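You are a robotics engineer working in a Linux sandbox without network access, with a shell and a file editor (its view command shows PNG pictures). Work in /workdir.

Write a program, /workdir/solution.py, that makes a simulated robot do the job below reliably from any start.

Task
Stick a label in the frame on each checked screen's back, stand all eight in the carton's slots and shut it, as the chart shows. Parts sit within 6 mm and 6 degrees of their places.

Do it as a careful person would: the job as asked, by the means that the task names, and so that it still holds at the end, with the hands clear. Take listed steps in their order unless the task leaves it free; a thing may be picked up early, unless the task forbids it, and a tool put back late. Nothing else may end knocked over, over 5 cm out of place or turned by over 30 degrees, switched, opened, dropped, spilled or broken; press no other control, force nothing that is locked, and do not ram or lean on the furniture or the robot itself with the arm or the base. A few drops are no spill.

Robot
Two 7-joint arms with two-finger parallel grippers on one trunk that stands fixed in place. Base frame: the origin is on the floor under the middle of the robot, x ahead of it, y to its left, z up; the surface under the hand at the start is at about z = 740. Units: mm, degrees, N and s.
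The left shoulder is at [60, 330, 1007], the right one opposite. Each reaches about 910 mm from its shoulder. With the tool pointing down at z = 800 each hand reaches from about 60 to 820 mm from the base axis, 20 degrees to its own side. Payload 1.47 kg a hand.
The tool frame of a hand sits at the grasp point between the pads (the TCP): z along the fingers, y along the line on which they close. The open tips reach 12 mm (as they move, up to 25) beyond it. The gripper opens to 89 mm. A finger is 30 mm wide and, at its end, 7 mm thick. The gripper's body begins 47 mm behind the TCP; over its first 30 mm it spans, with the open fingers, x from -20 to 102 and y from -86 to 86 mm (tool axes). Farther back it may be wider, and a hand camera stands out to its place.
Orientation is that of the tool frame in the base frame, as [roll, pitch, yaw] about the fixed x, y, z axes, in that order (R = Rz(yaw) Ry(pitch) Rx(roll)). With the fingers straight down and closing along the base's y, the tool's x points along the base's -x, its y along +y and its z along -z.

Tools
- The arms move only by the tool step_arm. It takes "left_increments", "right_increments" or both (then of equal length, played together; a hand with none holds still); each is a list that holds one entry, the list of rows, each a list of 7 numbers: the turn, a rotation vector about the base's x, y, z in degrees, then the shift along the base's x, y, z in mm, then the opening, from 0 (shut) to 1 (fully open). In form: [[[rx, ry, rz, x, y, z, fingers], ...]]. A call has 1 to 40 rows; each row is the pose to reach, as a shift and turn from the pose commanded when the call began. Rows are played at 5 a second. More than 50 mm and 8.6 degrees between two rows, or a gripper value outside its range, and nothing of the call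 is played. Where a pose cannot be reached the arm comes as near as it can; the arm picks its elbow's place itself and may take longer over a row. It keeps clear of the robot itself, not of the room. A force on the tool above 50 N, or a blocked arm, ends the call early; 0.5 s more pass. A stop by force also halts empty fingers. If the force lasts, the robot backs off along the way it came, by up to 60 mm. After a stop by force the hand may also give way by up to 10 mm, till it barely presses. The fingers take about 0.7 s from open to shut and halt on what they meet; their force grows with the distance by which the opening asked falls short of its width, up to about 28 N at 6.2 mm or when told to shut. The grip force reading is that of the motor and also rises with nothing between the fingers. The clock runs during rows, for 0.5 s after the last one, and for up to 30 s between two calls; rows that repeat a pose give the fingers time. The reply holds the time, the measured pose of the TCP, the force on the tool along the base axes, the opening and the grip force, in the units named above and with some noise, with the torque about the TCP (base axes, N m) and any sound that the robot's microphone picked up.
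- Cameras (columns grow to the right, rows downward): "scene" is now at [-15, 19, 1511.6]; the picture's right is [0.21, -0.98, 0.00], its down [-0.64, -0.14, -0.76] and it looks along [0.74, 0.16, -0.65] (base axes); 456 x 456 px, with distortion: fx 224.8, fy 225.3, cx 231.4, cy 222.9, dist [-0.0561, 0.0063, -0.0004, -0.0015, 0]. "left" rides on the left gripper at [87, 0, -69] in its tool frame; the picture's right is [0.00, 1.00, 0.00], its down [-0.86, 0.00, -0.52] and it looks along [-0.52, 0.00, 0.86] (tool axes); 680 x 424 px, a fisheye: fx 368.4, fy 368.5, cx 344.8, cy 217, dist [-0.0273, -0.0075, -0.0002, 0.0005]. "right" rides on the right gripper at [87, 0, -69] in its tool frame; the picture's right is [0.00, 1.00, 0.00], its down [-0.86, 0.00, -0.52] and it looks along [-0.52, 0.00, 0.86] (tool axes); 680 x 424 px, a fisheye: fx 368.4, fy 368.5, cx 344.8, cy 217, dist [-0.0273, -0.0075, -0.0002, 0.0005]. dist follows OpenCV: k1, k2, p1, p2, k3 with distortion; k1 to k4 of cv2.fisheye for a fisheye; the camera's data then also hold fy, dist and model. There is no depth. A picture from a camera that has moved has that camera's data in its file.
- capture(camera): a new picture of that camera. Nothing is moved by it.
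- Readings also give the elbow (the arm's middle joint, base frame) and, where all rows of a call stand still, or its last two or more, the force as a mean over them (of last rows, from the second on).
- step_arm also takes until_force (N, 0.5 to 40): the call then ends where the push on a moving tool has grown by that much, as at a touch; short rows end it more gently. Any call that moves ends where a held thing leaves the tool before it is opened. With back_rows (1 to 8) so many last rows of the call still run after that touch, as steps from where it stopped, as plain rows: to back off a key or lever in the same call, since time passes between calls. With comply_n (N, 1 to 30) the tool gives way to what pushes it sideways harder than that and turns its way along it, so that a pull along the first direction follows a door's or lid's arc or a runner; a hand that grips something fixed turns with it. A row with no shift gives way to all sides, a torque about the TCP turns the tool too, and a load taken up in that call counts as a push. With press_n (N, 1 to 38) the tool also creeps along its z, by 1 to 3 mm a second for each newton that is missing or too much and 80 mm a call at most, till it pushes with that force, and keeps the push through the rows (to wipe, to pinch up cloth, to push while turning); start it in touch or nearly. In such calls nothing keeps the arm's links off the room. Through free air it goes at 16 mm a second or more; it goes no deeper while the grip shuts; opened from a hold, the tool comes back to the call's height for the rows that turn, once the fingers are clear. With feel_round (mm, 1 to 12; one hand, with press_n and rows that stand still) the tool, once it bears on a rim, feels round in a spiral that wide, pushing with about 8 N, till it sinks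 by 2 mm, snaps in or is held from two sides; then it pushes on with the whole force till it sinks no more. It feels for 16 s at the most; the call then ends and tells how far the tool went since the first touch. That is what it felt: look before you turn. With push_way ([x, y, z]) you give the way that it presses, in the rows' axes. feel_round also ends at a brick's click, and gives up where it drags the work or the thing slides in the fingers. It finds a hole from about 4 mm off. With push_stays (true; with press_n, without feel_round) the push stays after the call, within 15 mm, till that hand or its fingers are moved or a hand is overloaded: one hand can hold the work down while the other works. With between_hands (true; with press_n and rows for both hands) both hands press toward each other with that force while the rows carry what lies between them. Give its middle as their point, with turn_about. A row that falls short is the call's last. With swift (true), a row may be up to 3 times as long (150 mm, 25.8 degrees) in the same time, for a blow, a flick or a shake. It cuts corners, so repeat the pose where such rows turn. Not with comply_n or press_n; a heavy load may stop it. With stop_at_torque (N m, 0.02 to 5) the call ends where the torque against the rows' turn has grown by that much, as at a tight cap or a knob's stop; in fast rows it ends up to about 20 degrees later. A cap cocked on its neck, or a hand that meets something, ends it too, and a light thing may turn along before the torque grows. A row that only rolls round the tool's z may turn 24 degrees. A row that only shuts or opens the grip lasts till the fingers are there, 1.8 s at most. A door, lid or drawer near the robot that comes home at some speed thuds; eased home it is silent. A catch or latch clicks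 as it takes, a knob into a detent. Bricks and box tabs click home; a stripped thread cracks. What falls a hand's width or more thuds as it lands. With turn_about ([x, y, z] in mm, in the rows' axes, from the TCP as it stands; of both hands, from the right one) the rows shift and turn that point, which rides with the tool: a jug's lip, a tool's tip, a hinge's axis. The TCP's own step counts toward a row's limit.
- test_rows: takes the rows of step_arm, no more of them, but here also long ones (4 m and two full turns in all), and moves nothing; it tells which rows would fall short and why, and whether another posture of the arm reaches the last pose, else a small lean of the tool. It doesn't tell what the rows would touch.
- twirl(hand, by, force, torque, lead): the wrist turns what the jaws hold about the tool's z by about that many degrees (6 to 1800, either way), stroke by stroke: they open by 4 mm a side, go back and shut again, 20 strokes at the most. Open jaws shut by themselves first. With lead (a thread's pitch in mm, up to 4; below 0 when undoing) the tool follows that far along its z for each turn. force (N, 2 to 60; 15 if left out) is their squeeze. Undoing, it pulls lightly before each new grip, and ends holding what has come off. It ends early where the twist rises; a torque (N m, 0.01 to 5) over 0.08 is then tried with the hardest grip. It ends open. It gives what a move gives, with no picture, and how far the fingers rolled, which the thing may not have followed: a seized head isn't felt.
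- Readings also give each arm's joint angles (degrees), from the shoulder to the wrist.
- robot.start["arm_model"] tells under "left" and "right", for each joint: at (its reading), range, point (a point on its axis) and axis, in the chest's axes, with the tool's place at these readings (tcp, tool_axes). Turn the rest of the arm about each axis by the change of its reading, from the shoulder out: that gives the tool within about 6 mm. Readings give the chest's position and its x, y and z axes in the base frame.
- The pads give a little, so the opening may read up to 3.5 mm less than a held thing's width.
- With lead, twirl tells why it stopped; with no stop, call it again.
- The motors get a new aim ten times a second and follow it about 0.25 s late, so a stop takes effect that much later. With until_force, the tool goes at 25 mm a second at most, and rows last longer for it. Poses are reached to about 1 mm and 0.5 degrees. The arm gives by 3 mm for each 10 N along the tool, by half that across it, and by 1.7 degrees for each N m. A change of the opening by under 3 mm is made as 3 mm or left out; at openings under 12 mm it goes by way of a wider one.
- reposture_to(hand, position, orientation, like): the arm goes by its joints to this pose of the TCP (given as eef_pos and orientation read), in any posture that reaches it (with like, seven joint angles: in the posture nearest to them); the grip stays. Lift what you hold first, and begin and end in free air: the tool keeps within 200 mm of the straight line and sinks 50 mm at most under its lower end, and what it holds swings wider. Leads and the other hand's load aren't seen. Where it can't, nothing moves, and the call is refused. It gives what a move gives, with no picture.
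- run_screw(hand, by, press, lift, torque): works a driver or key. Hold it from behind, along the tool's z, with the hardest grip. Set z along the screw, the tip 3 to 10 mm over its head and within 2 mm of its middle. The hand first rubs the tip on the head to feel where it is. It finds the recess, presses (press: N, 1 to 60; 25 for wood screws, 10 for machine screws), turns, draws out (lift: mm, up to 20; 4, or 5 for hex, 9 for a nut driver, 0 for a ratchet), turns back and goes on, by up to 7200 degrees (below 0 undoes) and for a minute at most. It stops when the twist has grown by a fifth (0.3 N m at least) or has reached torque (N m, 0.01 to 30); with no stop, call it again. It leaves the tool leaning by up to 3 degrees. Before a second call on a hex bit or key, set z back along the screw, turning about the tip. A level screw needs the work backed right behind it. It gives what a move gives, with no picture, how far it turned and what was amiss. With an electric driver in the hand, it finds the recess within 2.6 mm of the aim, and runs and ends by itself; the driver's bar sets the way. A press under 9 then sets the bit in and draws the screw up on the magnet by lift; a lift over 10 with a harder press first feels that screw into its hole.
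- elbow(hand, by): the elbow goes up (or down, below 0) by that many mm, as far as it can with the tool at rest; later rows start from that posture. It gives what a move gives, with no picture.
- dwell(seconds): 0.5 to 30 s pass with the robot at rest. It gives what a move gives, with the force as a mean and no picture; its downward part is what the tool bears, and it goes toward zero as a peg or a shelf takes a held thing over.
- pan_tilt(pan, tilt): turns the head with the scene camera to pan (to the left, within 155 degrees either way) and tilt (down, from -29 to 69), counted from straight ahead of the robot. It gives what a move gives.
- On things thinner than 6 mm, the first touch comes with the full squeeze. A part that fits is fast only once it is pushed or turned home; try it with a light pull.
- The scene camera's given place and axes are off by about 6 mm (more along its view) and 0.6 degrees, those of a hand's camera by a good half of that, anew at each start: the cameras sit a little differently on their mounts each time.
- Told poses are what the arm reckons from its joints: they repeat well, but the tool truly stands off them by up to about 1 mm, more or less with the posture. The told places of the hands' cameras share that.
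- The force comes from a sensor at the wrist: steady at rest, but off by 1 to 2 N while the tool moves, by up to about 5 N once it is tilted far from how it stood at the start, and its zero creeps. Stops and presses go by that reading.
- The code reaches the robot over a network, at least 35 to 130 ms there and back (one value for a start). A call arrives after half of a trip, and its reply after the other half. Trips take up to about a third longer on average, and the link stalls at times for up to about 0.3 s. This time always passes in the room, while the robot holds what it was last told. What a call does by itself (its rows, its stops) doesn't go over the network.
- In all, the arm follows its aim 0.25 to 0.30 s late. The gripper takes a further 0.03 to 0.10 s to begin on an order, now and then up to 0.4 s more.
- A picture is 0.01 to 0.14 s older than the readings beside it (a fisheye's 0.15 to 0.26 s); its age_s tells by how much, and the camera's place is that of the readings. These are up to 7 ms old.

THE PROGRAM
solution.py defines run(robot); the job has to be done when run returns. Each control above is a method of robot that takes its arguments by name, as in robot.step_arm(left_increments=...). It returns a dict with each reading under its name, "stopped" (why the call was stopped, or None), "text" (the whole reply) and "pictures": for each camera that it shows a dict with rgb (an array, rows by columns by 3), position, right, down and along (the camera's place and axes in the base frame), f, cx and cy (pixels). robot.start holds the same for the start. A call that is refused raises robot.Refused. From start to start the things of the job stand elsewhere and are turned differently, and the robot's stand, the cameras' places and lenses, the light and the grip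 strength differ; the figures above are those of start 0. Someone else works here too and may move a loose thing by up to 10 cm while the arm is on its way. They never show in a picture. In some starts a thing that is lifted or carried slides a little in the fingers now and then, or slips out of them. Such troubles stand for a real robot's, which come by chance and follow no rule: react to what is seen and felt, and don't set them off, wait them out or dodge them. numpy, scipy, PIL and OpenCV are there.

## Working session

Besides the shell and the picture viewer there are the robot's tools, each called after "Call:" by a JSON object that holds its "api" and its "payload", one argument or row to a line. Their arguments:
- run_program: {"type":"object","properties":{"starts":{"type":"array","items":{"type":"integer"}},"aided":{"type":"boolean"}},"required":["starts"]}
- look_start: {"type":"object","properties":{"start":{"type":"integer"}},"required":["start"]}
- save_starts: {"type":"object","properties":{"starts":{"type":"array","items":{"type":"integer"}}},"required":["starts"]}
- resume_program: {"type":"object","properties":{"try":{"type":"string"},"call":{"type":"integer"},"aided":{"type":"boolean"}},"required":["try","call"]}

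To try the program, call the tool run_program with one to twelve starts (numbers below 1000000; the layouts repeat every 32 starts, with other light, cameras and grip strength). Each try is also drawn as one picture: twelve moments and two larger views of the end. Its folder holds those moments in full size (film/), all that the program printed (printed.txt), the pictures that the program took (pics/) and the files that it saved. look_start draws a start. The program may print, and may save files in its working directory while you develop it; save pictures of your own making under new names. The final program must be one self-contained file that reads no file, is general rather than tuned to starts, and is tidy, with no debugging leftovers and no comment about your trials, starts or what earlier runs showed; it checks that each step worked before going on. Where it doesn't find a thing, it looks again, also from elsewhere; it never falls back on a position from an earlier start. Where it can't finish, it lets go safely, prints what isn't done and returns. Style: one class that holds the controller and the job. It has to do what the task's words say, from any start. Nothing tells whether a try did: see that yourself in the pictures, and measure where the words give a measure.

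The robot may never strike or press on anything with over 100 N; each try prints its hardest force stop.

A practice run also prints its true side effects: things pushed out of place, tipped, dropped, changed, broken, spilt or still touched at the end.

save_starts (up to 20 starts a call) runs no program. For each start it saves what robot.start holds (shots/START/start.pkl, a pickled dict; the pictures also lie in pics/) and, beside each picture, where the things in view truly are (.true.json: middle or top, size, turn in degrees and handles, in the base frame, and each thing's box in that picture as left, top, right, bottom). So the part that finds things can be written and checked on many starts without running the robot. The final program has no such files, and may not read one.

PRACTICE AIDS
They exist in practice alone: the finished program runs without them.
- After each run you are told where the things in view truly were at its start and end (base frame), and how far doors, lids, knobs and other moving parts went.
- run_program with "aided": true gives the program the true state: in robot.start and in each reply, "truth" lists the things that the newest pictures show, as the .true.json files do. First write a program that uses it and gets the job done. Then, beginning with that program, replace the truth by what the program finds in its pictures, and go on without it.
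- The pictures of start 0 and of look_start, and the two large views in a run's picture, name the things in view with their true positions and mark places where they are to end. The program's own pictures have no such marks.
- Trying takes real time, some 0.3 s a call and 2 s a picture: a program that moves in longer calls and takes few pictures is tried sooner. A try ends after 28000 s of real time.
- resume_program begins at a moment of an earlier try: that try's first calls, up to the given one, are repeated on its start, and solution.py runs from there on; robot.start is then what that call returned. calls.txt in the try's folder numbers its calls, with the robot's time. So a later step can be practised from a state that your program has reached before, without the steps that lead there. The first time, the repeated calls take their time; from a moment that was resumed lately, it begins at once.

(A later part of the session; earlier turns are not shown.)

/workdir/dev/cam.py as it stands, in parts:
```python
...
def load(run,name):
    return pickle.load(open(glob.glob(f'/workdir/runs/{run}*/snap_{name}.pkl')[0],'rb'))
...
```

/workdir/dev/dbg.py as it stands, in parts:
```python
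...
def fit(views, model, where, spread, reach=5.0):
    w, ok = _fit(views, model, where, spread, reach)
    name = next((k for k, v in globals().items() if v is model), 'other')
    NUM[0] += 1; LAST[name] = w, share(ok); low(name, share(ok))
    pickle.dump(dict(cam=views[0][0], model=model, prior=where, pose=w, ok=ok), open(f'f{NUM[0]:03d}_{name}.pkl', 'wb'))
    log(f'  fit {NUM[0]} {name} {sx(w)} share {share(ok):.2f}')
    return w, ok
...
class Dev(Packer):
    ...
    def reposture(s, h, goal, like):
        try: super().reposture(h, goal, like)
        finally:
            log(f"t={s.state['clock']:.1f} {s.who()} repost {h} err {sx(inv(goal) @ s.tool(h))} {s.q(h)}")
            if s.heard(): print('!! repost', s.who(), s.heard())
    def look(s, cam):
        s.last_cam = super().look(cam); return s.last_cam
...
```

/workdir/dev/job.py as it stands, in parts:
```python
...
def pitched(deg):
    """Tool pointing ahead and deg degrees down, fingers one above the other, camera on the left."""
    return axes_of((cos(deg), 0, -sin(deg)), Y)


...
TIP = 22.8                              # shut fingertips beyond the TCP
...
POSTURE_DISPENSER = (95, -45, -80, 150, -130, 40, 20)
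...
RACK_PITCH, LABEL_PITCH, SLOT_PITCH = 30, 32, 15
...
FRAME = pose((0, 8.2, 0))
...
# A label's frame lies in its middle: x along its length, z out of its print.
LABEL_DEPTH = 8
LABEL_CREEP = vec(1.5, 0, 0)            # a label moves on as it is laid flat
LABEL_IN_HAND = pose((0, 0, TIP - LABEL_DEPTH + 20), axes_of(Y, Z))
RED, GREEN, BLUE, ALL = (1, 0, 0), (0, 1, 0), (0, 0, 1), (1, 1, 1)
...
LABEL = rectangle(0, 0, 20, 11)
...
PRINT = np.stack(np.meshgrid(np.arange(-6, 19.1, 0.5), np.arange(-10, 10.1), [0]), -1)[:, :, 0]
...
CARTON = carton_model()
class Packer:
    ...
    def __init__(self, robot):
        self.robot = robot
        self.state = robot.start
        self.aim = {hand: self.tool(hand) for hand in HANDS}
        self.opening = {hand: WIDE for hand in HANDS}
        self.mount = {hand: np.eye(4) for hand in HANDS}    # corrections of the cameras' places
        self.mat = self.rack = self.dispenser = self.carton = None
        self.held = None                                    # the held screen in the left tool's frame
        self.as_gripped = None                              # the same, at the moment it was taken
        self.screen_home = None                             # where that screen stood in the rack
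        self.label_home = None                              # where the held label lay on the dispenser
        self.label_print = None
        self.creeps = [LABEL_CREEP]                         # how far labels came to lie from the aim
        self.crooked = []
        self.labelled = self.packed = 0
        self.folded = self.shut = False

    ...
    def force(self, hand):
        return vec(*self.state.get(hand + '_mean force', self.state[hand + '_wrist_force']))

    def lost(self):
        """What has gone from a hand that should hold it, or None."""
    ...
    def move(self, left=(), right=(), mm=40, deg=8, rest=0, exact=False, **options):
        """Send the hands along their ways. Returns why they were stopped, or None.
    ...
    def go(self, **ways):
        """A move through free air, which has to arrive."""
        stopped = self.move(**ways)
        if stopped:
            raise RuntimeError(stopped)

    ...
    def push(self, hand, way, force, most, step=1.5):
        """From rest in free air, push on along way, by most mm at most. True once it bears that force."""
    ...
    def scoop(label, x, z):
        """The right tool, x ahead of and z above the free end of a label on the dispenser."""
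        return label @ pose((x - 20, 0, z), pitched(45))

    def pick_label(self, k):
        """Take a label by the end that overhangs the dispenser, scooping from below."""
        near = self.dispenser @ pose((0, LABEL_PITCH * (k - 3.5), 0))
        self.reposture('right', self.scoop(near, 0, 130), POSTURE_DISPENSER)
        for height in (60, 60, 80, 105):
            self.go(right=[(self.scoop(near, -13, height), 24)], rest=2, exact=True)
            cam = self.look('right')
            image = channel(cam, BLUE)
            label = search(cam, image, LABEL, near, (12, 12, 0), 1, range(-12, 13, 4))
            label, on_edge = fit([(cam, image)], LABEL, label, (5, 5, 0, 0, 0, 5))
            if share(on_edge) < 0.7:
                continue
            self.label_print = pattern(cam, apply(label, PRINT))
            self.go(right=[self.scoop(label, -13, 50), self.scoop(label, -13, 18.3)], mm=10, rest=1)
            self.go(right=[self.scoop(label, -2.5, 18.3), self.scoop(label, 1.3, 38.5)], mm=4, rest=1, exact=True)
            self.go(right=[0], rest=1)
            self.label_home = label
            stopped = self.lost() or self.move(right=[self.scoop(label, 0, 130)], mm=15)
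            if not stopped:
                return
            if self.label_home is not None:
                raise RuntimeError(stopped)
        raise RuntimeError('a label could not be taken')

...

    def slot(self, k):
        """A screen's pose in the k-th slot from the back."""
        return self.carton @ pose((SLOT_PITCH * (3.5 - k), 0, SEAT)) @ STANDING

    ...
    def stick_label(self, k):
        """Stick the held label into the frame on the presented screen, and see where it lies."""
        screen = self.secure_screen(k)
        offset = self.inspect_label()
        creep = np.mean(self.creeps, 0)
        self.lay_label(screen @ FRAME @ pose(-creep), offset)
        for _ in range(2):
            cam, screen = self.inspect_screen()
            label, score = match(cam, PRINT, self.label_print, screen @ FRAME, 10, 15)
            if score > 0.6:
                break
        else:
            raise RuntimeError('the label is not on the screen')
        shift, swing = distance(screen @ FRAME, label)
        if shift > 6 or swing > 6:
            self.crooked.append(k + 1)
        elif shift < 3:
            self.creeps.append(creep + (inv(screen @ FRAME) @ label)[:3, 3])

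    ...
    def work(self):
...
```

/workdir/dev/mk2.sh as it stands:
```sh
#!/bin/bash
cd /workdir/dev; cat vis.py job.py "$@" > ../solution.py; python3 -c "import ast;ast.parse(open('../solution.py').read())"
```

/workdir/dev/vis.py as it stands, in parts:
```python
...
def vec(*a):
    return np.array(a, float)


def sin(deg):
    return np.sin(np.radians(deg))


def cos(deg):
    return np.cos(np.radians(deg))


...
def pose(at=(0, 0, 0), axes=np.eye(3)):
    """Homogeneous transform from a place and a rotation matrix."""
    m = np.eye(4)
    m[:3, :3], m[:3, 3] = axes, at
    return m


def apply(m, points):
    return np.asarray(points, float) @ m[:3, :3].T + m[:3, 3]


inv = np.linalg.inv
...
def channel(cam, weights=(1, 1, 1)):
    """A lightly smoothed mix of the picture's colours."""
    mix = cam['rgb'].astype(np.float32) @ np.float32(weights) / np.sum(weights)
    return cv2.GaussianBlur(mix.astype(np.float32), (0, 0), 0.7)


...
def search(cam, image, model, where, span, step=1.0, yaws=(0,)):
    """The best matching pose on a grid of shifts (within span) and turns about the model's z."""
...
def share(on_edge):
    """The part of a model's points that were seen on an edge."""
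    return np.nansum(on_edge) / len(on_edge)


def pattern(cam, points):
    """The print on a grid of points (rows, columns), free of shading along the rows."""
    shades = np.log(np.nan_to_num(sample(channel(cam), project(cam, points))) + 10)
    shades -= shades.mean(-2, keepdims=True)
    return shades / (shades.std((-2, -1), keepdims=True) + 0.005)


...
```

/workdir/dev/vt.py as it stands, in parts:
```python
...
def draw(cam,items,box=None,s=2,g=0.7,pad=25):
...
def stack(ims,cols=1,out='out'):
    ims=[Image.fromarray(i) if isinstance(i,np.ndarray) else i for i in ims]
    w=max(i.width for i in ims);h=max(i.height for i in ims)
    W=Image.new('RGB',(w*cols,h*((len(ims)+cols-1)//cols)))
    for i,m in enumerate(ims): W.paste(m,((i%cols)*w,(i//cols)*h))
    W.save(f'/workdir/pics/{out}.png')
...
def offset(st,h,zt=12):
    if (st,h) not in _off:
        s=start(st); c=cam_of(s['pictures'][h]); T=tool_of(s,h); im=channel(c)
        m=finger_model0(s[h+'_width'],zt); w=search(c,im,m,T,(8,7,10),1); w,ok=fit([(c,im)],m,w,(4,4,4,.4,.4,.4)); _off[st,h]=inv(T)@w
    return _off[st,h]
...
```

```bash
cd /workdir/dev; python3 - <<'E'
s=open('job.py').read()
s=s.replace("LABEL_DEPTH = 8\n","LABEL_DEPTH = 9.5\n")
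s=s.replace("LABEL_CREEP = vec(1.5, 0, 0)","LABEL_CREEP = vec(0.0, 0, 0)")
s=s.replace("        self.crooked = []\n","        self.grip_errors = []                               # how far labels sat from the usual grip\n        self.crooked = []\n")
a=s.index("    def pick_label(self, k):"); b=s.index("    def slot(self, k):")
s=s[:a]+'''    def label_grip(self, label):
        """The right tool that takes a label levered up about its far end, allowing for earlier misses."""
        x, y = self.grip_error()
        reach = 40 + TIP - LABEL_DEPTH - x
        return self.scoop(label @ pose((0, y, 0)), 40 - reach * cos(45), reach * sin(45))

    def grip_error(self):
        return np.median(self.grip_errors, 0) if self.grip_errors else vec(0, 0)

    def pick_label(self, k):
        """Take a label by the end that overhangs the dispenser, scooping from below."""
        near = self.dispenser @ pose((0, LABEL_PITCH * (k - 3.5), 0))
        self.reposture('right', self.scoop(near, 0, 130), POSTURE_DISPENSER)
        for height in (60, 60, 80, 105):
            self.go(right=[(self.scoop(near, -13, height), 24)], rest=2, exact=True)
            cam = self.look('right')
            image = channel(cam, BLUE)
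            label = search(cam, image, LABEL, near, (12, 12, 0), 1, range(-12, 13, 4))
            label, on_edge = fit([(cam, image)], LABEL, label, (5, 5, 0, 0, 0, 5))
            if share(on_edge) < 0.7:
                continue
            self.label_print = pattern(cam, apply(label, PRINT))
            aim = label @ pose((0, self.grip_error()[1], 0))
            self.go(right=[self.scoop(aim, -13, 50), self.scoop(aim, -13, 18.3)], mm=10, rest=1)
            self.go(right=[self.scoop(aim, -2.5, 18.3), self.label_grip(label)], mm=4, rest=1, exact=True)
            self.go(right=[0], rest=1)
            self.label_home = label
            stopped = self.lost() or self.move(right=[self.scoop(aim, 0, 130)], mm=15)
            if not stopped:
                return
            if self.label_home is not None:
                raise RuntimeError(stopped)
        raise RuntimeError('a label could not be taken')

    def return_label(self):
        label = self.label_home
        self.reposture('right', self.scoop(label, 0, 130), POSTURE_DISPENSER)
        self.go(right=[self.label_grip(label)], mm=10, rest=1)
        self.label_home = None
        self.go(right=[24, self.scoop(label, -2.5, 18.3), self.scoop(label, -13, 18.3)], mm=4)
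        self.go(right=[self.scoop(label, -13, 130)], mm=15)

'''+s[b:]
s=s.replace("""        creep = np.mean(self.creeps, 0)
""","""        self.grip_errors.append(self.grip_error() + np.clip(offset[:2, 3], -3, 3))
        creep = np.mean(self.creeps, 0)
""")
s=s.replace("screen @ FRAME, 10, 15)","screen @ FRAME, 16, 18)")
open('job.py','w').write(s)
E
cat > x6.py <<'E'
class Exp(Dev):
    def lay_label(self, place, offset):
        place = place @ pose(np.mean(self.creeps, 0))
        depth = LABEL_DEPTH - offset[0, 3]
        askew = LABEL_IN_HAND @ pose((offset[0, 3], 0, 0)) @ inv(offset) @ inv(LABEL_IN_HAND)
        def at(pitch, gap, slope, x=0, z=0):
            axes = pitched(pitch)
            end = vec(20 - 40 * cos(slope) + x, 0, 40 * sin(slope) + z)
            return place @ pose(end + (depth - 23.2) * axes[:, 2] + gap / 2 * axes[:, 1], axes) @ askew, gap
        out = []
        def st(tag):
            self.look('right')
            c, yaw, t = self.near('label', place)
            out.append(f"{tag}:t{t} far{c[0] + 20 * cos(t):.1f} y{c[1]:.0f}/{(yaw + 180) % 180 - 90:.0f}")
        self.go(right=[at(45, 0, 45, z=12)], mm=20, rest=1)
        self.go(right=[at(45, 0, 45, z=0.3)], mm=4, rest=1, exact=True)
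        self.label_home = None
        g = (24, 19)[self.packed % 2]
        self.go(right=[g], rest=1); st('open')
        slope = np.degrees(np.arctan2(depth, g)) + 6
        self.go(right=[at(45, g, max(slope, 32)), at(60, g, slope), at(75, g, slope), at(90, g, slope)], mm=3, deg=5, rest=3); st('b90')
        free = self.force('right')[2]
        while 40 * sin(slope) - depth > 2.5:
            slope -= 2
            self.go(right=[at(90, g, slope)], rest=3)
            if self.force('right')[2] - free > 1.2: break
        st(f"load{self.force('right')[2] - free:.1f} z{40 * sin(slope) - depth:.1f}")
        self.go(right=[g + 8], rest=1); st('off')
        here = inv(place) @ self.aim['right']
        for x, gap in ((here[0, 3], g + 8), (-3, 14)):
            self.go(right=[(place @ pose((x, here[1, 3], 27), pitched(90)), gap)], mm=5, rest=3)
            if not self.push('right', -Z, 5.5, 12, 2):
                raise RuntimeError('the label could not be pressed on')
            self.go(right=[place @ pose((x, here[1, 3], 28), pitched(90))], mm=5)
        print(f'  g{g} d{depth:.1f}', ' | '.join(out))
def run(robot):
    Exp(robot).work()
E
./mk2.sh dbg.py x6.py
```

```text
(no output)
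```

Call:
{"api": "run_program", "payload": {
  "starts": [12,5],
  "aided": true
}}

```text
start 12: the program ran to its end; ended at 872 s after 552 calls; force stops 0; side effects: none; picture: runs/028_start12/film.png
truly, at the start (base frame, mm): checked screen middle [355.0, 380.0, 783.0], turned 0.0 degrees; stock label middle [437.0, -78.0, 815.0], turned -90.0 degrees; checked screen middle [385.0, 380.0, 783.0], turned 0.0 degrees; stock label middle [437.0, -110.0, 815.0], turned -90.0 degrees; checked screen middle [415.0, 380.0, 783.0], turned 0.0 degrees; stock label middle [437.0, -142.0, 815.0], turned -90.0 degrees; checked screen middle [445.0, 380.0, 783.0], turned 0.0 degrees; stock label middle [437.0, -174.0, 815.0], turned -90.0 degrees; checked screen middle [475.0, 380.0, 783.0], turned 0.0 degrees; stock label middle [437.0, -206.0, 815.0], turned -90.0 degrees; checked screen middle [505.0, 380.0, 783.0], turned 0.0 degrees; stock label middle [437.0, -238.0, 815.0], turned -90.0 degrees; checked screen middle [535.0, 380.0, 783.0], turned 0.0 degrees; stock label middle [437.0, -270.0, 815.0], turned -90.0 degrees; checked screen middle [565.0, 380.0, 783.0], turned 0.0 degrees; stock label middle [437.0, -302.0, 815.0], turned -90.0 degrees
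truly, at the end (base frame, mm): checked screen middle [560.0, 101.0, 781.0], turned 20.0 degrees; stock label middle [454.0, 100.0, 792.0], turned -90.0 degrees; checked screen middle [545.0, 99.0, 781.0], turned 19.0 degrees; stock label middle [468.0, 91.0, 790.0], turned 100.0 degrees; checked screen middle [530.0, 99.0, 781.0], turned 18.0 degrees; stock label middle [483.0, 100.0, 792.0], turned -90.0 degrees; checked screen middle [514.0, 98.0, 781.0], turned 18.0 degrees; stock label middle [498.0, 93.0, 789.0], turned 91.0 degrees; checked screen middle [500.0, 101.0, 781.0], turned 19.0 degrees; stock label middle [513.0, 99.0, 791.0], turned 81.0 degrees; checked screen middle [485.0, 98.0, 781.0], turned 19.0 degrees; checked screen middle [469.0, 99.0, 781.0], turned 19.0 degrees; checked screen middle [455.0, 99.0, 781.0], turned 19.0 degrees; slotted screen carton left dust flap middle [504.0, 166.0, 824.0], turned to 1.0 degrees (shut 0.0, open 150.0); slotted screen carton tuck flap middle [440.0, 100.0, 815.0], turned to 4.5 degrees (shut 4.0, open 90.0); slotted screen carton lid middle [507.0, 100.0, 826.0], turned to -0.0 degrees (shut 0.0, open 175.0)
truly, parts that move: slotted screen carton left dust flap turns from 0 (shut) to 150 (open) degrees: 1 at the start, 1 to 1 on the way, 1 at the end; slotted screen carton tuck flap turns from 4 (shut) to 90 (open) degrees: 4.5 at the start, 4.5 to 4.5 on the way, 4.5 at the end; slotted screen carton lid turns from 0 (shut) to 175 (open) degrees: -0 at the start, -0 to -0 on the way, -0 at the end
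!! t=70 k=0 stick_label/stick_label/lay_label stopped in row 4 (right hand): the held thing left the tool; the commanded  [] w 2.9 14.1 at [[426.1, -56.3, 956.8]]
  g24 d7.2 open:t31 far17.7 y1/-3 | b90:t23 far20.0 y1/-2 | load2.0 z4.3:t18 far19.6 y2/0 | off:t18 far15.6 y1/-3
  g19 d7.0 open:t35 far17.5 y0/0 | b90:t26 far20.2 y0/0 | load1.9 z6.8:t21 far19.9 y0/-2 | off:t20 far16.0 y-1/-2
  g24 d6.3 open:t30 far17.4 y1/2 | b90:t20 far19.9 y2/0 | load2.4 z3.8:t15 far19.4 y2/0 | off:t0 far19.0 y2/0
  g19 d5.7 open:t36 far17.3 y1/-1 | b90:t24 far19.4 y2/0 | load1.4 z5.8:t18 far19.1 y2/0 | off:t0 far20.1 y2/0
!! t=448 k=4 stick_label/stick_label/lay_label stopped in row 4 (right hand): the held thing left the tool; the commanded  [] w 2.9 14.1 at [[425.1, -60.0, 957.0]]
  g24 d6.7 open:t31 far17.6 y0/0 | b90:t22 far20.0 y0/-2 | load1.9 z4.1:t17 far20.6 y0/-2 | off:t17 far16.6 y-1/-3
!! t=476 k=4 stow_screen/lower_screen stopped in row 17 (left hand): the force on the tool changed by as much as  [] w 2.9 14.1 at [[500.0, 59.7, 835.2]]
  g19 d7.0 open:t34 far17.5 y3/0 | b90:t28 far19.6 y3/0 | load1.5 z6.8:t21 far19.6 y2/0 | off:t21 far15.6 y2/2
!! t=636 k=6 stick_label/stick_label/lay_label stopped in row 4 (right hand): the held thing left the tool; the commanded  [] w 2.9 16.0 at [[426.3, -58.5, 957.5]]
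  g24 d7.0 open:t31 far17.4 y1/-1 | b90:t23 far19.7 y2/-1 | load1.8 z4.2:t18 far20.3 y2/-1 | off:t17 far16.4 y1/-3
!! t=664 k=6 stow_screen/lower_screen stopped in row 16 (left hand): the force on the tool changed by as much as  [] w 2.9 12.7 at [[466.8, 58.4, 849.6]]
!! t=675 k=6 stow_screen/secure_screen/inspect_screen slide [0.9 -2.6 3.3]
!! t=704 k=7 pick_label/pick_label stopped in row 4 (right hand): the held thing left the tool; the commanded  [] w 8.0 0.4 at [[419.9, -80.6, 896.9]]
  g19 d6.7 open:t33 far18.8 y2/0 | b90:t25 far20.1 y2/0 | load1.9 z6.6:t20 far19.8 y2/1 | off:t0 far20.0 y2/1
labels [7.5 1.3 -1] [-1.7 0 0] [-1 1.5 -0.5] [-0.2 1.5 -1.5] [6.7 -0.6 -1] [-1.7 2.5 -1] [7.7 0.8 -1] [-0.8 2.5 -0.5]
low {'MAT': 0.89, 'other': 0.98, 'RACK_ROW': 0.8, 'LABEL_ROW': 0.88, 'LABEL': 0.96, 'SCREEN_TOP': 0.5, 'SCREEN': 0.72, 'match': 0.9, 'CARTON': 0.38} t=872
Not done: the label on screen 1 is off its frame; the label on screen 5 is off its frame; the label on screen 7 is off its frame.

start 5: the program ran to its end; ended at 842 s after 526 calls; force stops 0; side effects: none; picture: runs/028_start5/film.png
truly, at the start (base frame, mm): checked screen middle [505.0, 430.0, 783.0], turned 0.0 degrees; stock label middle [587.0, -28.0, 815.0], turned -90.0 degrees; checked screen middle [535.0, 430.0, 783.0], turned 0.0 degrees; stock label middle [587.0, -60.0, 815.0], turned -90.0 degrees; checked screen middle [565.0, 430.0, 783.0], turned 0.0 degrees; stock label middle [587.0, -92.0, 815.0], turned -90.0 degrees; checked screen middle [595.0, 430.0, 783.0], turned 0.0 degrees; stock label middle [587.0, -124.0, 815.0], turned -90.0 degrees; checked screen middle [625.0, 430.0, 783.0], turned 0.0 degrees; stock label middle [587.0, -156.0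, 815.0], turned -90.0 degrees; checked screen middle [655.0, 430.0, 783.0], turned 0.0 degrees; stock label middle [587.0, -188.0, 815.0], turned -90.0 degrees; checked screen middle [685.0, 430.0, 783.0], turned 0.0 degrees; stock label middle [587.0, -220.0, 815.0], turned -90.0 degrees; checked screen middle [715.0, 430.0, 783.0], turned 0.0 degrees; stock label middle [587.0, -252.0, 815.0], turned -90.0 degrees
truly, at the end (base frame, mm): checked screen middle [710.0, 150.0, 781.0], turned 1.0 degrees; stock label middle [604.0, 150.0, 791.0], turned -90.0 degrees; checked screen middle [695.0, 150.0, 781.0], turned 1.0 degrees; stock label middle [618.0, 152.0, 791.0], turned -88.0 degrees; checked screen middle [680.0, 150.0, 781.0], turned 1.0 degrees; stock label middle [633.0, 151.0, 790.0], turned -90.0 degrees; checked screen middle [665.0, 150.0, 781.0], turned 1.0 degrees; stock label middle [648.0, 151.0, 789.0], turned 92.0 degrees; checked screen middle [650.0, 151.0, 781.0], turned 1.0 degrees; stock label middle [663.0, 142.0, 791.0], turned 40.0 degrees; checked screen middle [635.0, 151.0, 781.0], turned 1.0 degrees; checked screen middle [620.0, 152.0, 781.0], turned 1.0 degrees; checked screen middle [605.0, 151.0, 781.0], turned 1.0 degrees; slotted screen carton left dust flap middle [655.0, 217.0, 824.0], turned to 1.0 degrees (shut 0.0, open 150.0); slotted screen carton tuck flap middle [590.0, 151.0, 815.0], turned to 4.5 degrees (shut 4.0, open 90.0); slotted screen carton lid middle [657.0, 151.0, 826.0], turned to -0.0 degrees (shut 0.0, open 175.0)
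truly, parts that move: slotted screen carton right dust flap turns from 0 (shut) to 150 (open) degrees: 142.1 at the start, 142.1 to 142.2 on the way, 142.2 at the end; slotted screen carton left dust flap turns from 0 (shut) to 150 (open) degrees: 142.1 at the start, 1 to 142.2 on the way, 1 at the end; slotted screen carton lid turns from 0 (shut) to 175 (open) degrees: 130.5 at the start, -0 to 130.5 on the way, -0 at the end; slotted screen carton tuck flap turns from 4 (shut) to 90 (open) degrees: 18.3 at the start, 4.5 to 18.3 on the way, 4.5 at the end
  g24 d6.9 open:t32 far16.1 y-1/0 | b90:t23 far19.5 y-1/-1 | load2.5 z4.2:t18 far19.1 y-1/-1 | off:t0 far20.1 y-1/0
  g19 d5.5 open:t35 far16.4 y-1/-1 | b90:t24 far19.3 y-1/-2 | load2.0 z7.0:t19 far19.9 y-1/-2 | off:t0 far20.0 y-1/-2
  g24 d6.1 open:t31 far17.2 y1/1 | b90:t21 far19.8 y-0/0 | load2.6 z3.7:t15 far20.4 y1/0 | off:t0 far21.0 y1/-1
!! t=344 k=3 stick_label/stick_label/lay_label/push stopped in row 1 (right hand): the held thing left the tool; the commanded  [] w 2.9 13.6 at [[426.2, -59.6, 956.4]]
  g19 d7.0 open:t35 far17.2 y1/1 | b90:t29 far20.2 y1/0 | load1.5 z6.8:t22 far20.2 y1/0 | off:t22 far16.2 y1/2
  g24 d7.0 open:t31 far17.9 y0/2 | b90:t24 far21.1 y-1/0 | load2.2 z4.2:t19 far20.7 y-1/-1 | off:t0 far20.7 y-1/-1
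  g19 d7.3 open:t33 far18.3 y0/3 | b90:t28 far20.2 y-0/0 | load2.2 z7.0:t23 far19.9 y-0/0 | off:t23 far16.9 y0/3
  g24 d6.2 open:t32 far17.0 y0/0 | b90:t21 far20.7 y1/0 | load2.0 z3.8:t18 far20.0 y1/0 | off:t1 far19.0 y1/0
  g19 d6.8 open:t35 far17.2 y-0/0 | b90:t27 far19.5 y1/1 | load1.9 z6.6:t21 far19.4 y1/0 | off:t0 far21.7 y1/2
labels [-0.5 -1 -0.5] [-0.5 -0.5 -2.5] [0 0.2 -0.5] [7.3 1.4 -2.5] [0 -0.8 -0.5] [-0.5 0 0.5] [-1.1 1.4 0.5] [1 1 1]
low {'MAT': 0.71, 'other': 0.98, 'RACK_ROW': 0.77, 'LABEL_ROW': 0.87, 'LABEL': 0.98, 'SCREEN_TOP': 0.59, 'SCREEN': 0.71, 'match': 0.91, 'CARTON': 0.42} t=842
Not done: the label on screen 4 is off its frame.
```

```bash
cd /workdir/runs/028_start12; grep "CARTON\|lower_screen\|SCREEN_TOP" log.txt | grep -v "fit .* SCREEN_TOP \[... *37\|SCREEN_TOP \[[0-9.]* 3" | cut -c1-130 | sed -n '26,75p'; cd /workdir/dev; python3 - <<'E'
from vt import *
import glob
L=sorted(glob.glob('/workdir/runs/028_start12/f*CARTON.pkl'))
ims=[]
for f in (L[0],L[-5],L[-2]):
    d=pickle.load(open(f,'rb')); ims.append(draw(d['cam'],[(d['model'],d['pose'],d['ok'])],s=1.6,g=0.6))
c=pickle.load(open('/workdir/runs/025_start13/s019_flap_left.pkl','rb'))
ims.append(Image.fromarray((255*(c['rgb']/255.)**.6).astype('uint8')).rotate(180).crop((380,120,600,310)).resize((500,430),Image.LANCZOS))
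stack(ims,4)
E
```

```text
t=378.0 stow_screen/lower_screen left [515.1, 61.2, 916.0] err [-1.5 -0.4 1 -0.1 0.2 0.1] F [ 0.2 -0.8 -0.5] w 2.9 q [12, 15, 21, 
t=378.9 stow_screen/lower_screen left [514.3, 59.0, 916.0] err [0.7 0.4 -1 -0.1 0.2 0.1] F [ 0.5 -0.9 -0.6] w 2.9 q [12, 15, 21, 1
t=383.0 stow_screen/lower_screen left [514.5, 59.1, 835.3] err [0.6 0.2 -0.5 -0.1 0.2 0] F [ 0.5 -0.3  0.5] w 2.9 q [13, 22, 19, 1
t=384.5 stow_screen/lower_screen left [514.3, 59.0, 835.6] err [0.7 0.4 -0.8 -0.1 0.2 0.1] F [ 0.34 -0.7   0.62] w 8.0 q [13, 22, 
t=385.8 stow_screen/lower_screen left [514.5, 59.8, 880.2] err [-0.1 0.2 -0.4 -0.1 0.2 0] F [ 0.2 -0.7 -0.3] w 8.0 q [12, 18, 20, 
  fit 42 CARTON [506.9 98.7 824 0 0 0.4] share 0.65
  fit 43 SCREEN_TOP [512.5 96.5 781.1 69.3 -68.3 -69] share 0.72
  fit 50 CARTON [507.1 98.8 824 0 0 0.5] share 0.52
t=471.0 stow_screen/lower_screen left [499.4, 59.3, 916.9] err [-0.1 0.5 0.5 0.1 0 0.2] F [ 0.3 -0.6 -0.6] w 2.9 q [13, 12, 20, 11
t=471.9 stow_screen/lower_screen left [499.3, 59.4, 915.9] err [-0.2 0.6 -0.5 0.1 0 0.2] F [ 0.4 -0.7 -0.5] w 2.9 q [13, 12, 20, 1
!! t=476 k=4 stow_screen/lower_screen stopped in row 17 (left hand): the force on the tool changed by as much as  [] w 2.9 14.1 at
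t=476.3 stow_screen/lower_screen left [500.0, 59.7, 835.2] err [-0.5 -0.1 -0.2 0.2 0 0.2] F [ 0.4 -0.5  0.5] w 2.9 q [14, 19, 19, 
t=477.6 stow_screen/lower_screen left [500.2, 59.6, 835.7] err [0.1 -0.2 -0.5 -0.5 0.1 0] F [ 0.39 -0.59  1.03] w 8.0 q [14, 19, 1
t=478.9 stow_screen/lower_screen left [499.6, 59.5, 880.3] err [0.2 0.4 -0.1 -0.5 0.1 0] F [ 0.4 -0.7 -0.1] w 8.0 q [13, 15, 20, 1
  fit 51 CARTON [506.8 98.9 824 0 0 0.5] share 0.51
  fit 52 SCREEN_TOP [500.3 98.3 781 70.3 -67.6 -67.6] share 0.50
  fit 59 CARTON [506.7 98.5 824 0 0 0.6] share 0.54
t=566.8 stow_screen/lower_screen left [484.8, 59.2, 917.5] err [-1 -0.2 0.2 0.1 -0.2 0] F [ 0.4 -0.5 -0.3] w 2.9 q [15, 10, 19, 11
t=567.6 stow_screen/lower_screen left [484.7, 58.3, 916.5] err [-0.1 -0.1 -0.8 0.1 -0.1 0] F [ 0.5 -0.5 -0.2] w 2.9 q [15, 10, 19,
t=571.7 stow_screen/lower_screen left [484.8, 57.7, 835.3] err [0.5 -0.2 -0.5 0.1 -0.1 0] F [ 0.4 -0.6 -0.2] w 2.9 q [16, 17, 18, 
t=573.1 stow_screen/lower_screen left [484.8, 57.7, 835.5] err [0.5 -0.2 -0.7 0.1 -0.1 0] F [ 0.45 -0.65  0.43] w 8.0 q [16, 17, 1
t=574.4 stow_screen/lower_screen left [483.9, 57.9, 880.1] err [0.3 0.7 -0.3 0.1 -0.2 0] F [ 0.4 -0.5  0.2] w 8.0 q [15, 13, 19, 1
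  fit 60 CARTON [503.7 98.3 824 0 0 1.5] share 0.40
  fit 61 SCREEN_TOP [482.8 95.9 781.1 69.5 -68 -68.7] share 0.81
  fit 68 CARTON [503.5 99 824 0 0 0.8] share 0.47
t=659.0 stow_screen/lower_screen left [466.2, 57.8, 917.0] err [0.4 0.4 0.4 -0.2 -0.3 -0.2] F [ 0.  -0.5 -0.2] w 2.9 q [16, 7, 19,
t=659.9 stow_screen/lower_screen left [466.5, 58.2, 916.5] err [0 0.1 -1.1 -0.1 0.3 0.2] F [ 0.1 -0.4 -0.1] w 2.9 q [16, 7, 19, 11
!! t=664 k=6 stow_screen/lower_screen stopped in row 16 (left hand): the force on the tool changed by as much as  [] w 2.9 12.7 at
t=663.7 stow_screen/lower_screen left [466.8, 58.4, 849.6] err [-0.2 -0.2 -14.8 0.5 0.2 0.3] F [ 0.9 -0.4 -0.1] w 2.9 q [16, 13, 1
t=665.7 stow_screen/lower_screen left [466.6, 58.3, 928.1] err [-0.1 0 -0.7 -0.6 -0.3 -0.4] F [ 0.  -0.6 -0.4] w 2.9 q [16, 7, 19,
  fit 70 CARTON [503.1 98.4 824 0 0 1] share 0.47
t=684.0 stow_screen/lower_screen left [465.4, 55.2, 919.0] err [0.4 0.9 -0.9 -0.3 -0.2 -0.3] F [-0.1 -0.4  0.2] w 2.9 q [18, 9, 19
t=684.9 stow_screen/lower_screen left [466.8, 55.6, 915.9] err [0.1 -0.5 0.2 -0.3 -0.1 0.2] F [-0.1 -0.5 -0.1] w 2.9 q [18, 9, 19,
t=689.0 stow_screen/lower_screen left [467.6, 56.3, 835.8] err [-0.6 -1.3 -0.1 -0.2 -0.2 0.4] F [ 2.2 -0.8  0.4] w 2.9 q [18, 16, 
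t=690.3 stow_screen/lower_screen left [466.6, 56.4, 835.8] err [-0.7 -0.3 0 -0.1 -0.2 -0.1] F [ 0.37 -0.54  0.49] w 8.0 q [18, 16,
t=691.6 stow_screen/lower_screen left [466.8, 56.2, 880.3] err [-0.5 -0.5 0.4 0 -0.2 -0.1] F [-0.1 -0.5  0.2] w 8.0 q [18, 12, 18,
  fit 71 CARTON [503.3 98.1 824 0 0 1.1] share 0.41
  fit 72 SCREEN_TOP [468.1 93.8 781 69.6 -68.9 -68.9] share 0.69
  fit 79 CARTON [503 98.8 824 0 0 0.8] share 0.47
t=774.1 stow_screen/lower_screen left [450.8, 56.1, 917.1] err [0.9 0.3 0.4 0 -0.1 -0.2] F [ 0.2 -0.9  0.3] w 2.9 q [18, 5, 18, 12
t=775.0 stow_screen/lower_screen left [451.4, 57.6, 916.3] err [-0.6 -0.3 -0.8 -0.1 -0.2 -0.2] F [ 0.1 -1.   0.3] w 2.9 q [18, 5, 
t=779.1 stow_screen/lower_screen left [452.2, 57.6, 835.9] err [-0.6 -1.1 -1 0.2 -0.3 0.2] F [ 2.9 -1.   1.1] w 2.9 q [18, 13, 17,
t=780.6 stow_screen/lower_screen left [452.2, 57.7, 835.8] err [-0.7 -1.1 -0.9 -0.1 -0.2 0.2] F [ 2.85 -0.98  1.03] w 7.6 q [18, 1
t=781.9 stow_screen/lower_screen left [451.6, 57.8, 880.4] err [-0.8 -0.5 -0.5 -0.2 -0.2 0.2] F [ 0.1 -1.1  0.6] w 8.0 q [18, 8, 1
  fit 80 CARTON [501.6 97.9 824 0 0 0.5] share 0.38
  fit 81 SCREEN_TOP [452.2 93.4 781 69.3 -68.9 -69.2] share 0.71
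```

View /workdir/pics/out.png

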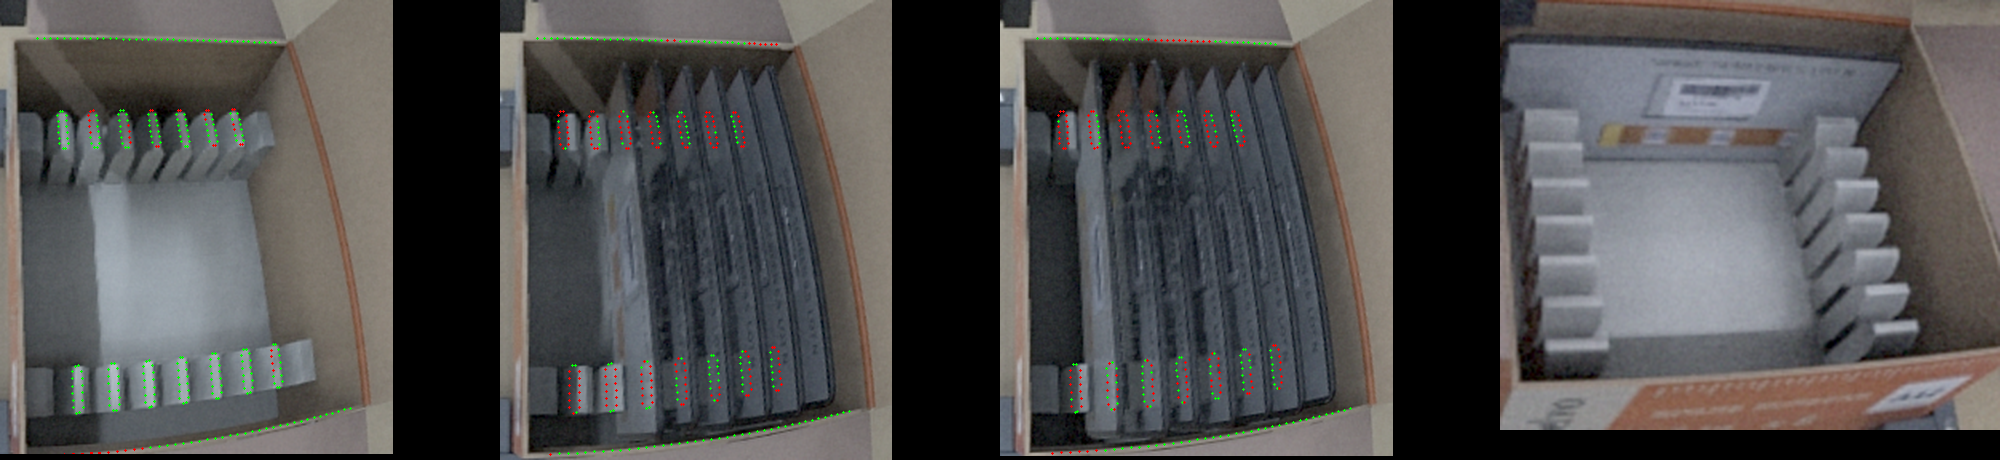

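```bash
cd /workdir/dev; wc -l vis.py job.py dbg.py x6.py; cat vis.py
```

```text
  190 vis.py
  691 job.py
   91 dbg.py
   37 x6.py
 1009 total
import cv2
import numpy as np
from scipy.spatial.transform import Rotation

X, Y, Z = np.eye(3)


def vec(*a):
    return np.array(a, float)


def sin(deg):
    return np.sin(np.radians(deg))


def cos(deg):
    return np.cos(np.radians(deg))


def turn(axis, deg=1.0):
    """Rotation matrix for deg degrees about axis."""
    return Rotation.from_rotvec(np.asarray(axis, float) * deg, degrees=True).as_matrix()


def turn_between(a, b):
    """Rotation vector (degrees, outer axes) that takes orientation a to b."""
    return Rotation.from_matrix(b @ a.T).as_rotvec(degrees=True)


def pose(at=(0, 0, 0), axes=np.eye(3)):
    """Homogeneous transform from a place and a rotation matrix."""
    m = np.eye(4)
    m[:3, :3], m[:3, 3] = axes, at
    return m


def apply(m, points):
    return np.asarray(points, float) @ m[:3, :3].T + m[:3, 3]


inv = np.linalg.inv


def project(cam, points):
    """Pixels at which base-frame points show in a picture."""
    c = apply(inv(cam['pose']), points)
    k = cam['dist']
    if cam['model'] == 'fisheye':
        r = np.hypot(c[..., 0], c[..., 1]) + 1e-9
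        t = np.arctan2(r, c[..., 2])
        s = t * (1 + k[0] * t**2 + k[1] * t**4 + k[2] * t**6 + k[3] * t**8) / r
    else:
        depth = np.maximum(c[..., 2], 1e-3)
        r2 = np.minimum((c[..., 0]**2 + c[..., 1]**2) / depth**2, 4)
        s = (1 + k[0] * r2 + k[1] * r2**2) / depth
    return np.stack([cam['cx'] + cam['f'] * c[..., 0] * s, cam['cy'] + cam['fy'] * c[..., 1] * s], -1)


def sample(image, uv):
    """Interpolated values of an image; NaN outside it."""
    flat = uv.reshape(-1, 2).astype(np.float32)
    pad = np.zeros((-len(flat) % 1000, 2), np.float32)
    values = cv2.remap(image, np.r_[flat, pad].reshape(-1, 1000, 2), None, cv2.INTER_LINEAR,
                       borderValue=(np.nan,) * 4)
    return values.reshape(-1, *image.shape[2:])[:len(flat)].reshape(*uv.shape[:-1], *image.shape[2:])


def channel(cam, weights=(1, 1, 1)):
    """A lightly smoothed mix of the picture's colours."""
    mix = cam['rgb'].astype(np.float32) @ np.float32(weights) / np.sum(weights)
    return cv2.GaussianBlur(mix.astype(np.float32), (0, 0), 0.7)


def edge(a, b, bright, step=2.0):
    """Model of a straight edge: rows of (point, direction, way to its brighter side)."""
    a, b = vec(*a), vec(*b)
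    length = np.linalg.norm(b - a)
    n = max(2, round(length / step))
    return np.array([(a + (b - a) * (i + 0.5) / n, (b - a) / length, bright) for i in range(n)], float)


def in_picture(cam, model, where):
    """Pixels of a model's points, and the unit normals toward the brighter side."""
    point, along, bright = model[:, 0], model[:, 1], model[:, 2]
    uv = project(cam, apply(where, point))
    tangent = project(cam, apply(where, point + 0.2 * along)) - uv
    normal = tangent[:, ::-1] * (1, -1) / (np.linalg.norm(tangent, axis=1, keepdims=True) + 1e-9)
    side = project(cam, apply(where, point + 0.2 * bright)) - uv
    return uv, normal * np.sign(np.sum(normal * side, 1, keepdims=True))


def scan(cam, image, model, where, shifts, gap=2.0):
    """How well the model's edges match the picture, for each shift in the model's axes."""
    _, normal = in_picture(cam, model, where)
    uv = project(cam, apply(where, model[None, :, 0] + shifts[:, None]))
    light, dark = sample(image, uv + gap * normal), sample(image, uv - gap * normal)
    return np.nan_to_num(np.clip((light - dark) / (light + dark + 10) / 0.08, -1, 1)).mean(1)


def search(cam, image, model, where, span, step=1.0, yaws=(0,)):
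    """The best matching pose on a grid of shifts (within span) and turns about the model's z."""
    grid = np.meshgrid(*[np.arange(-s, s + step / 2, step) for s in span])
    shifts = np.stack(grid, -1).reshape(-1, 3)
    best = (-2, where)
    for yaw in yaws:
        turned = where @ pose(axes=turn(Z, yaw))
        score = scan(cam, image, model, turned, shifts)
        if score.max() > best[0]:
            best = score.max(), turned @ pose(shifts[score.argmax()])
    return best[1]


def fit(views, model, where, spread, reach=5.0):
    """Refine a model's pose on the edges in one or more (picture, channel) views.

    spread: how far each of the three shifts and three turns may be off. Returns the
    pose and, for each point in each view, 1 if it lies on an edge, 0 if not, NaN if unseen.
    """
    spread = vec(*spread)
    x = np.zeros(6)

    def placed(x):
        return where @ pose(x[:3] * spread[:3], turn(x[3:] * spread[3:]))

    for r in (reach, reach, 3, 3, 2, 2):
        offsets = np.arange(-r - 1, r + 1.01, 0.5)
        slopes, misses, found = [], [], []
        for cam, image in views:
            uv, normal = in_picture(cam, model, placed(x))
            line = uv[:, None] + normal[:, None] * offsets[:, None]
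            aside = normal[:, None, ::-1] * (1, -1)
            profile = sum(sample(image, line + k * aside) for k in (-1.2, 0, 1.2)) / 3
            seen = np.isfinite(profile).all(1)
            profile = np.nan_to_num(profile)
            rise = (profile[:, 2:] - profile[:, :-2]) / (profile.mean(1, keepdims=True) + 10)
            k = 1 + (rise * np.exp(-(offsets[1:-1] / (2 * r))**2))[:, 1:-1].argmax(1)
            a, b, c = (rise[np.arange(len(k)), k + d] for d in (-1, 0, 1))
            misses.append(offsets[k + 1] + 0.25 * np.clip((a - c) / np.minimum(a - 2 * b + c, -1e-6), -2, 2))
            found.append(np.where(seen, np.clip(b / 0.04 - 0.5, 0, 1), np.nan))
            moved = [project(cam, apply(placed(x + 0.01 * d), model[:, 0])) - uv for d in np.eye(6)]
            slopes.append(np.sum(np.stack(moved, 1) * normal[:, None], 2) / 0.01)
        slope, miss, found = np.concatenate(slopes), np.concatenate(misses), np.concatenate(found)
        dx = np.zeros(6)
        for scale in (r, r / 2, r / 4, 0.5):
            weight = np.nan_to_num(found) / (1 + ((miss - slope @ dx) / scale)**2)**2
            dx = np.linalg.solve(slope.T @ (slope * weight[:, None]) + np.eye(6), slope.T @ (weight * miss) - x)
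        x += dx
    return placed(x), np.where(np.isnan(found), np.nan, (found > 0.5) & (np.abs(miss - slope @ dx) < 1))


def share(on_edge):
    """The part of a model's points that were seen on an edge."""
    return np.nansum(on_edge) / len(on_edge)


def pattern(cam, points):
    """The print on a grid of points (rows, columns), free of shading along the rows."""
    shades = np.log(np.nan_to_num(sample(channel(cam), project(cam, points))) + 10)
    shades -= shades.mean(-2, keepdims=True)
    return shades / (shades.std((-2, -1), keepdims=True) + 0.005)


def match(cam, points, wanted, where, span, yaw):
    """Find a flat pattern near a pose. Returns its pose and the correlation."""
    for step, across, yaws in ((1.0, span, np.arange(-yaw, yaw + 1, 3)), (0.25, 1, np.arange(-2.5, 2.6, 0.5))):
        line = np.arange(-across, across + step / 2, step)
        shifts = np.stack(np.meshgrid(line, line, [0]), -1).reshape(-1, 3)
        best = (-2, where)
        for angle in yaws:
            turned = where @ pose(axes=turn(Z, angle))
            score = (pattern(cam, apply(turned, points + shifts[:, None, None])) * wanted).mean((1, 2))
            if score.max() > best[0]:
                best = score.max(), turned @ pose(shifts[score.argmax()])
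        where = best[1]
    return where, best[0]


def rectangle(x, y, half_x, half_y, inside=1, step=2.0, trim=1.5):
    """Edges of a rectangle in the plane z = 0 that is brighter (1) or darker (-1) than its ground."""
    a, b = half_x - trim, half_y - trim
    return np.concatenate(
        [edge((x + s * half_x, y - b, 0), (x + s * half_x, y + b, 0), -s * inside * X, step) for s in (1, -1)]
        + [edge((x - a, y + s * half_y, 0), (x + a, y + s * half_y, 0), -s * inside * Y, step) for s in (1, -1)])


def moved(model, m):
    """An edge model carried along by a transform."""
    out = model @ m[:3, :3].T
    out[:, 0] += m[:3, 3]
    return out
```

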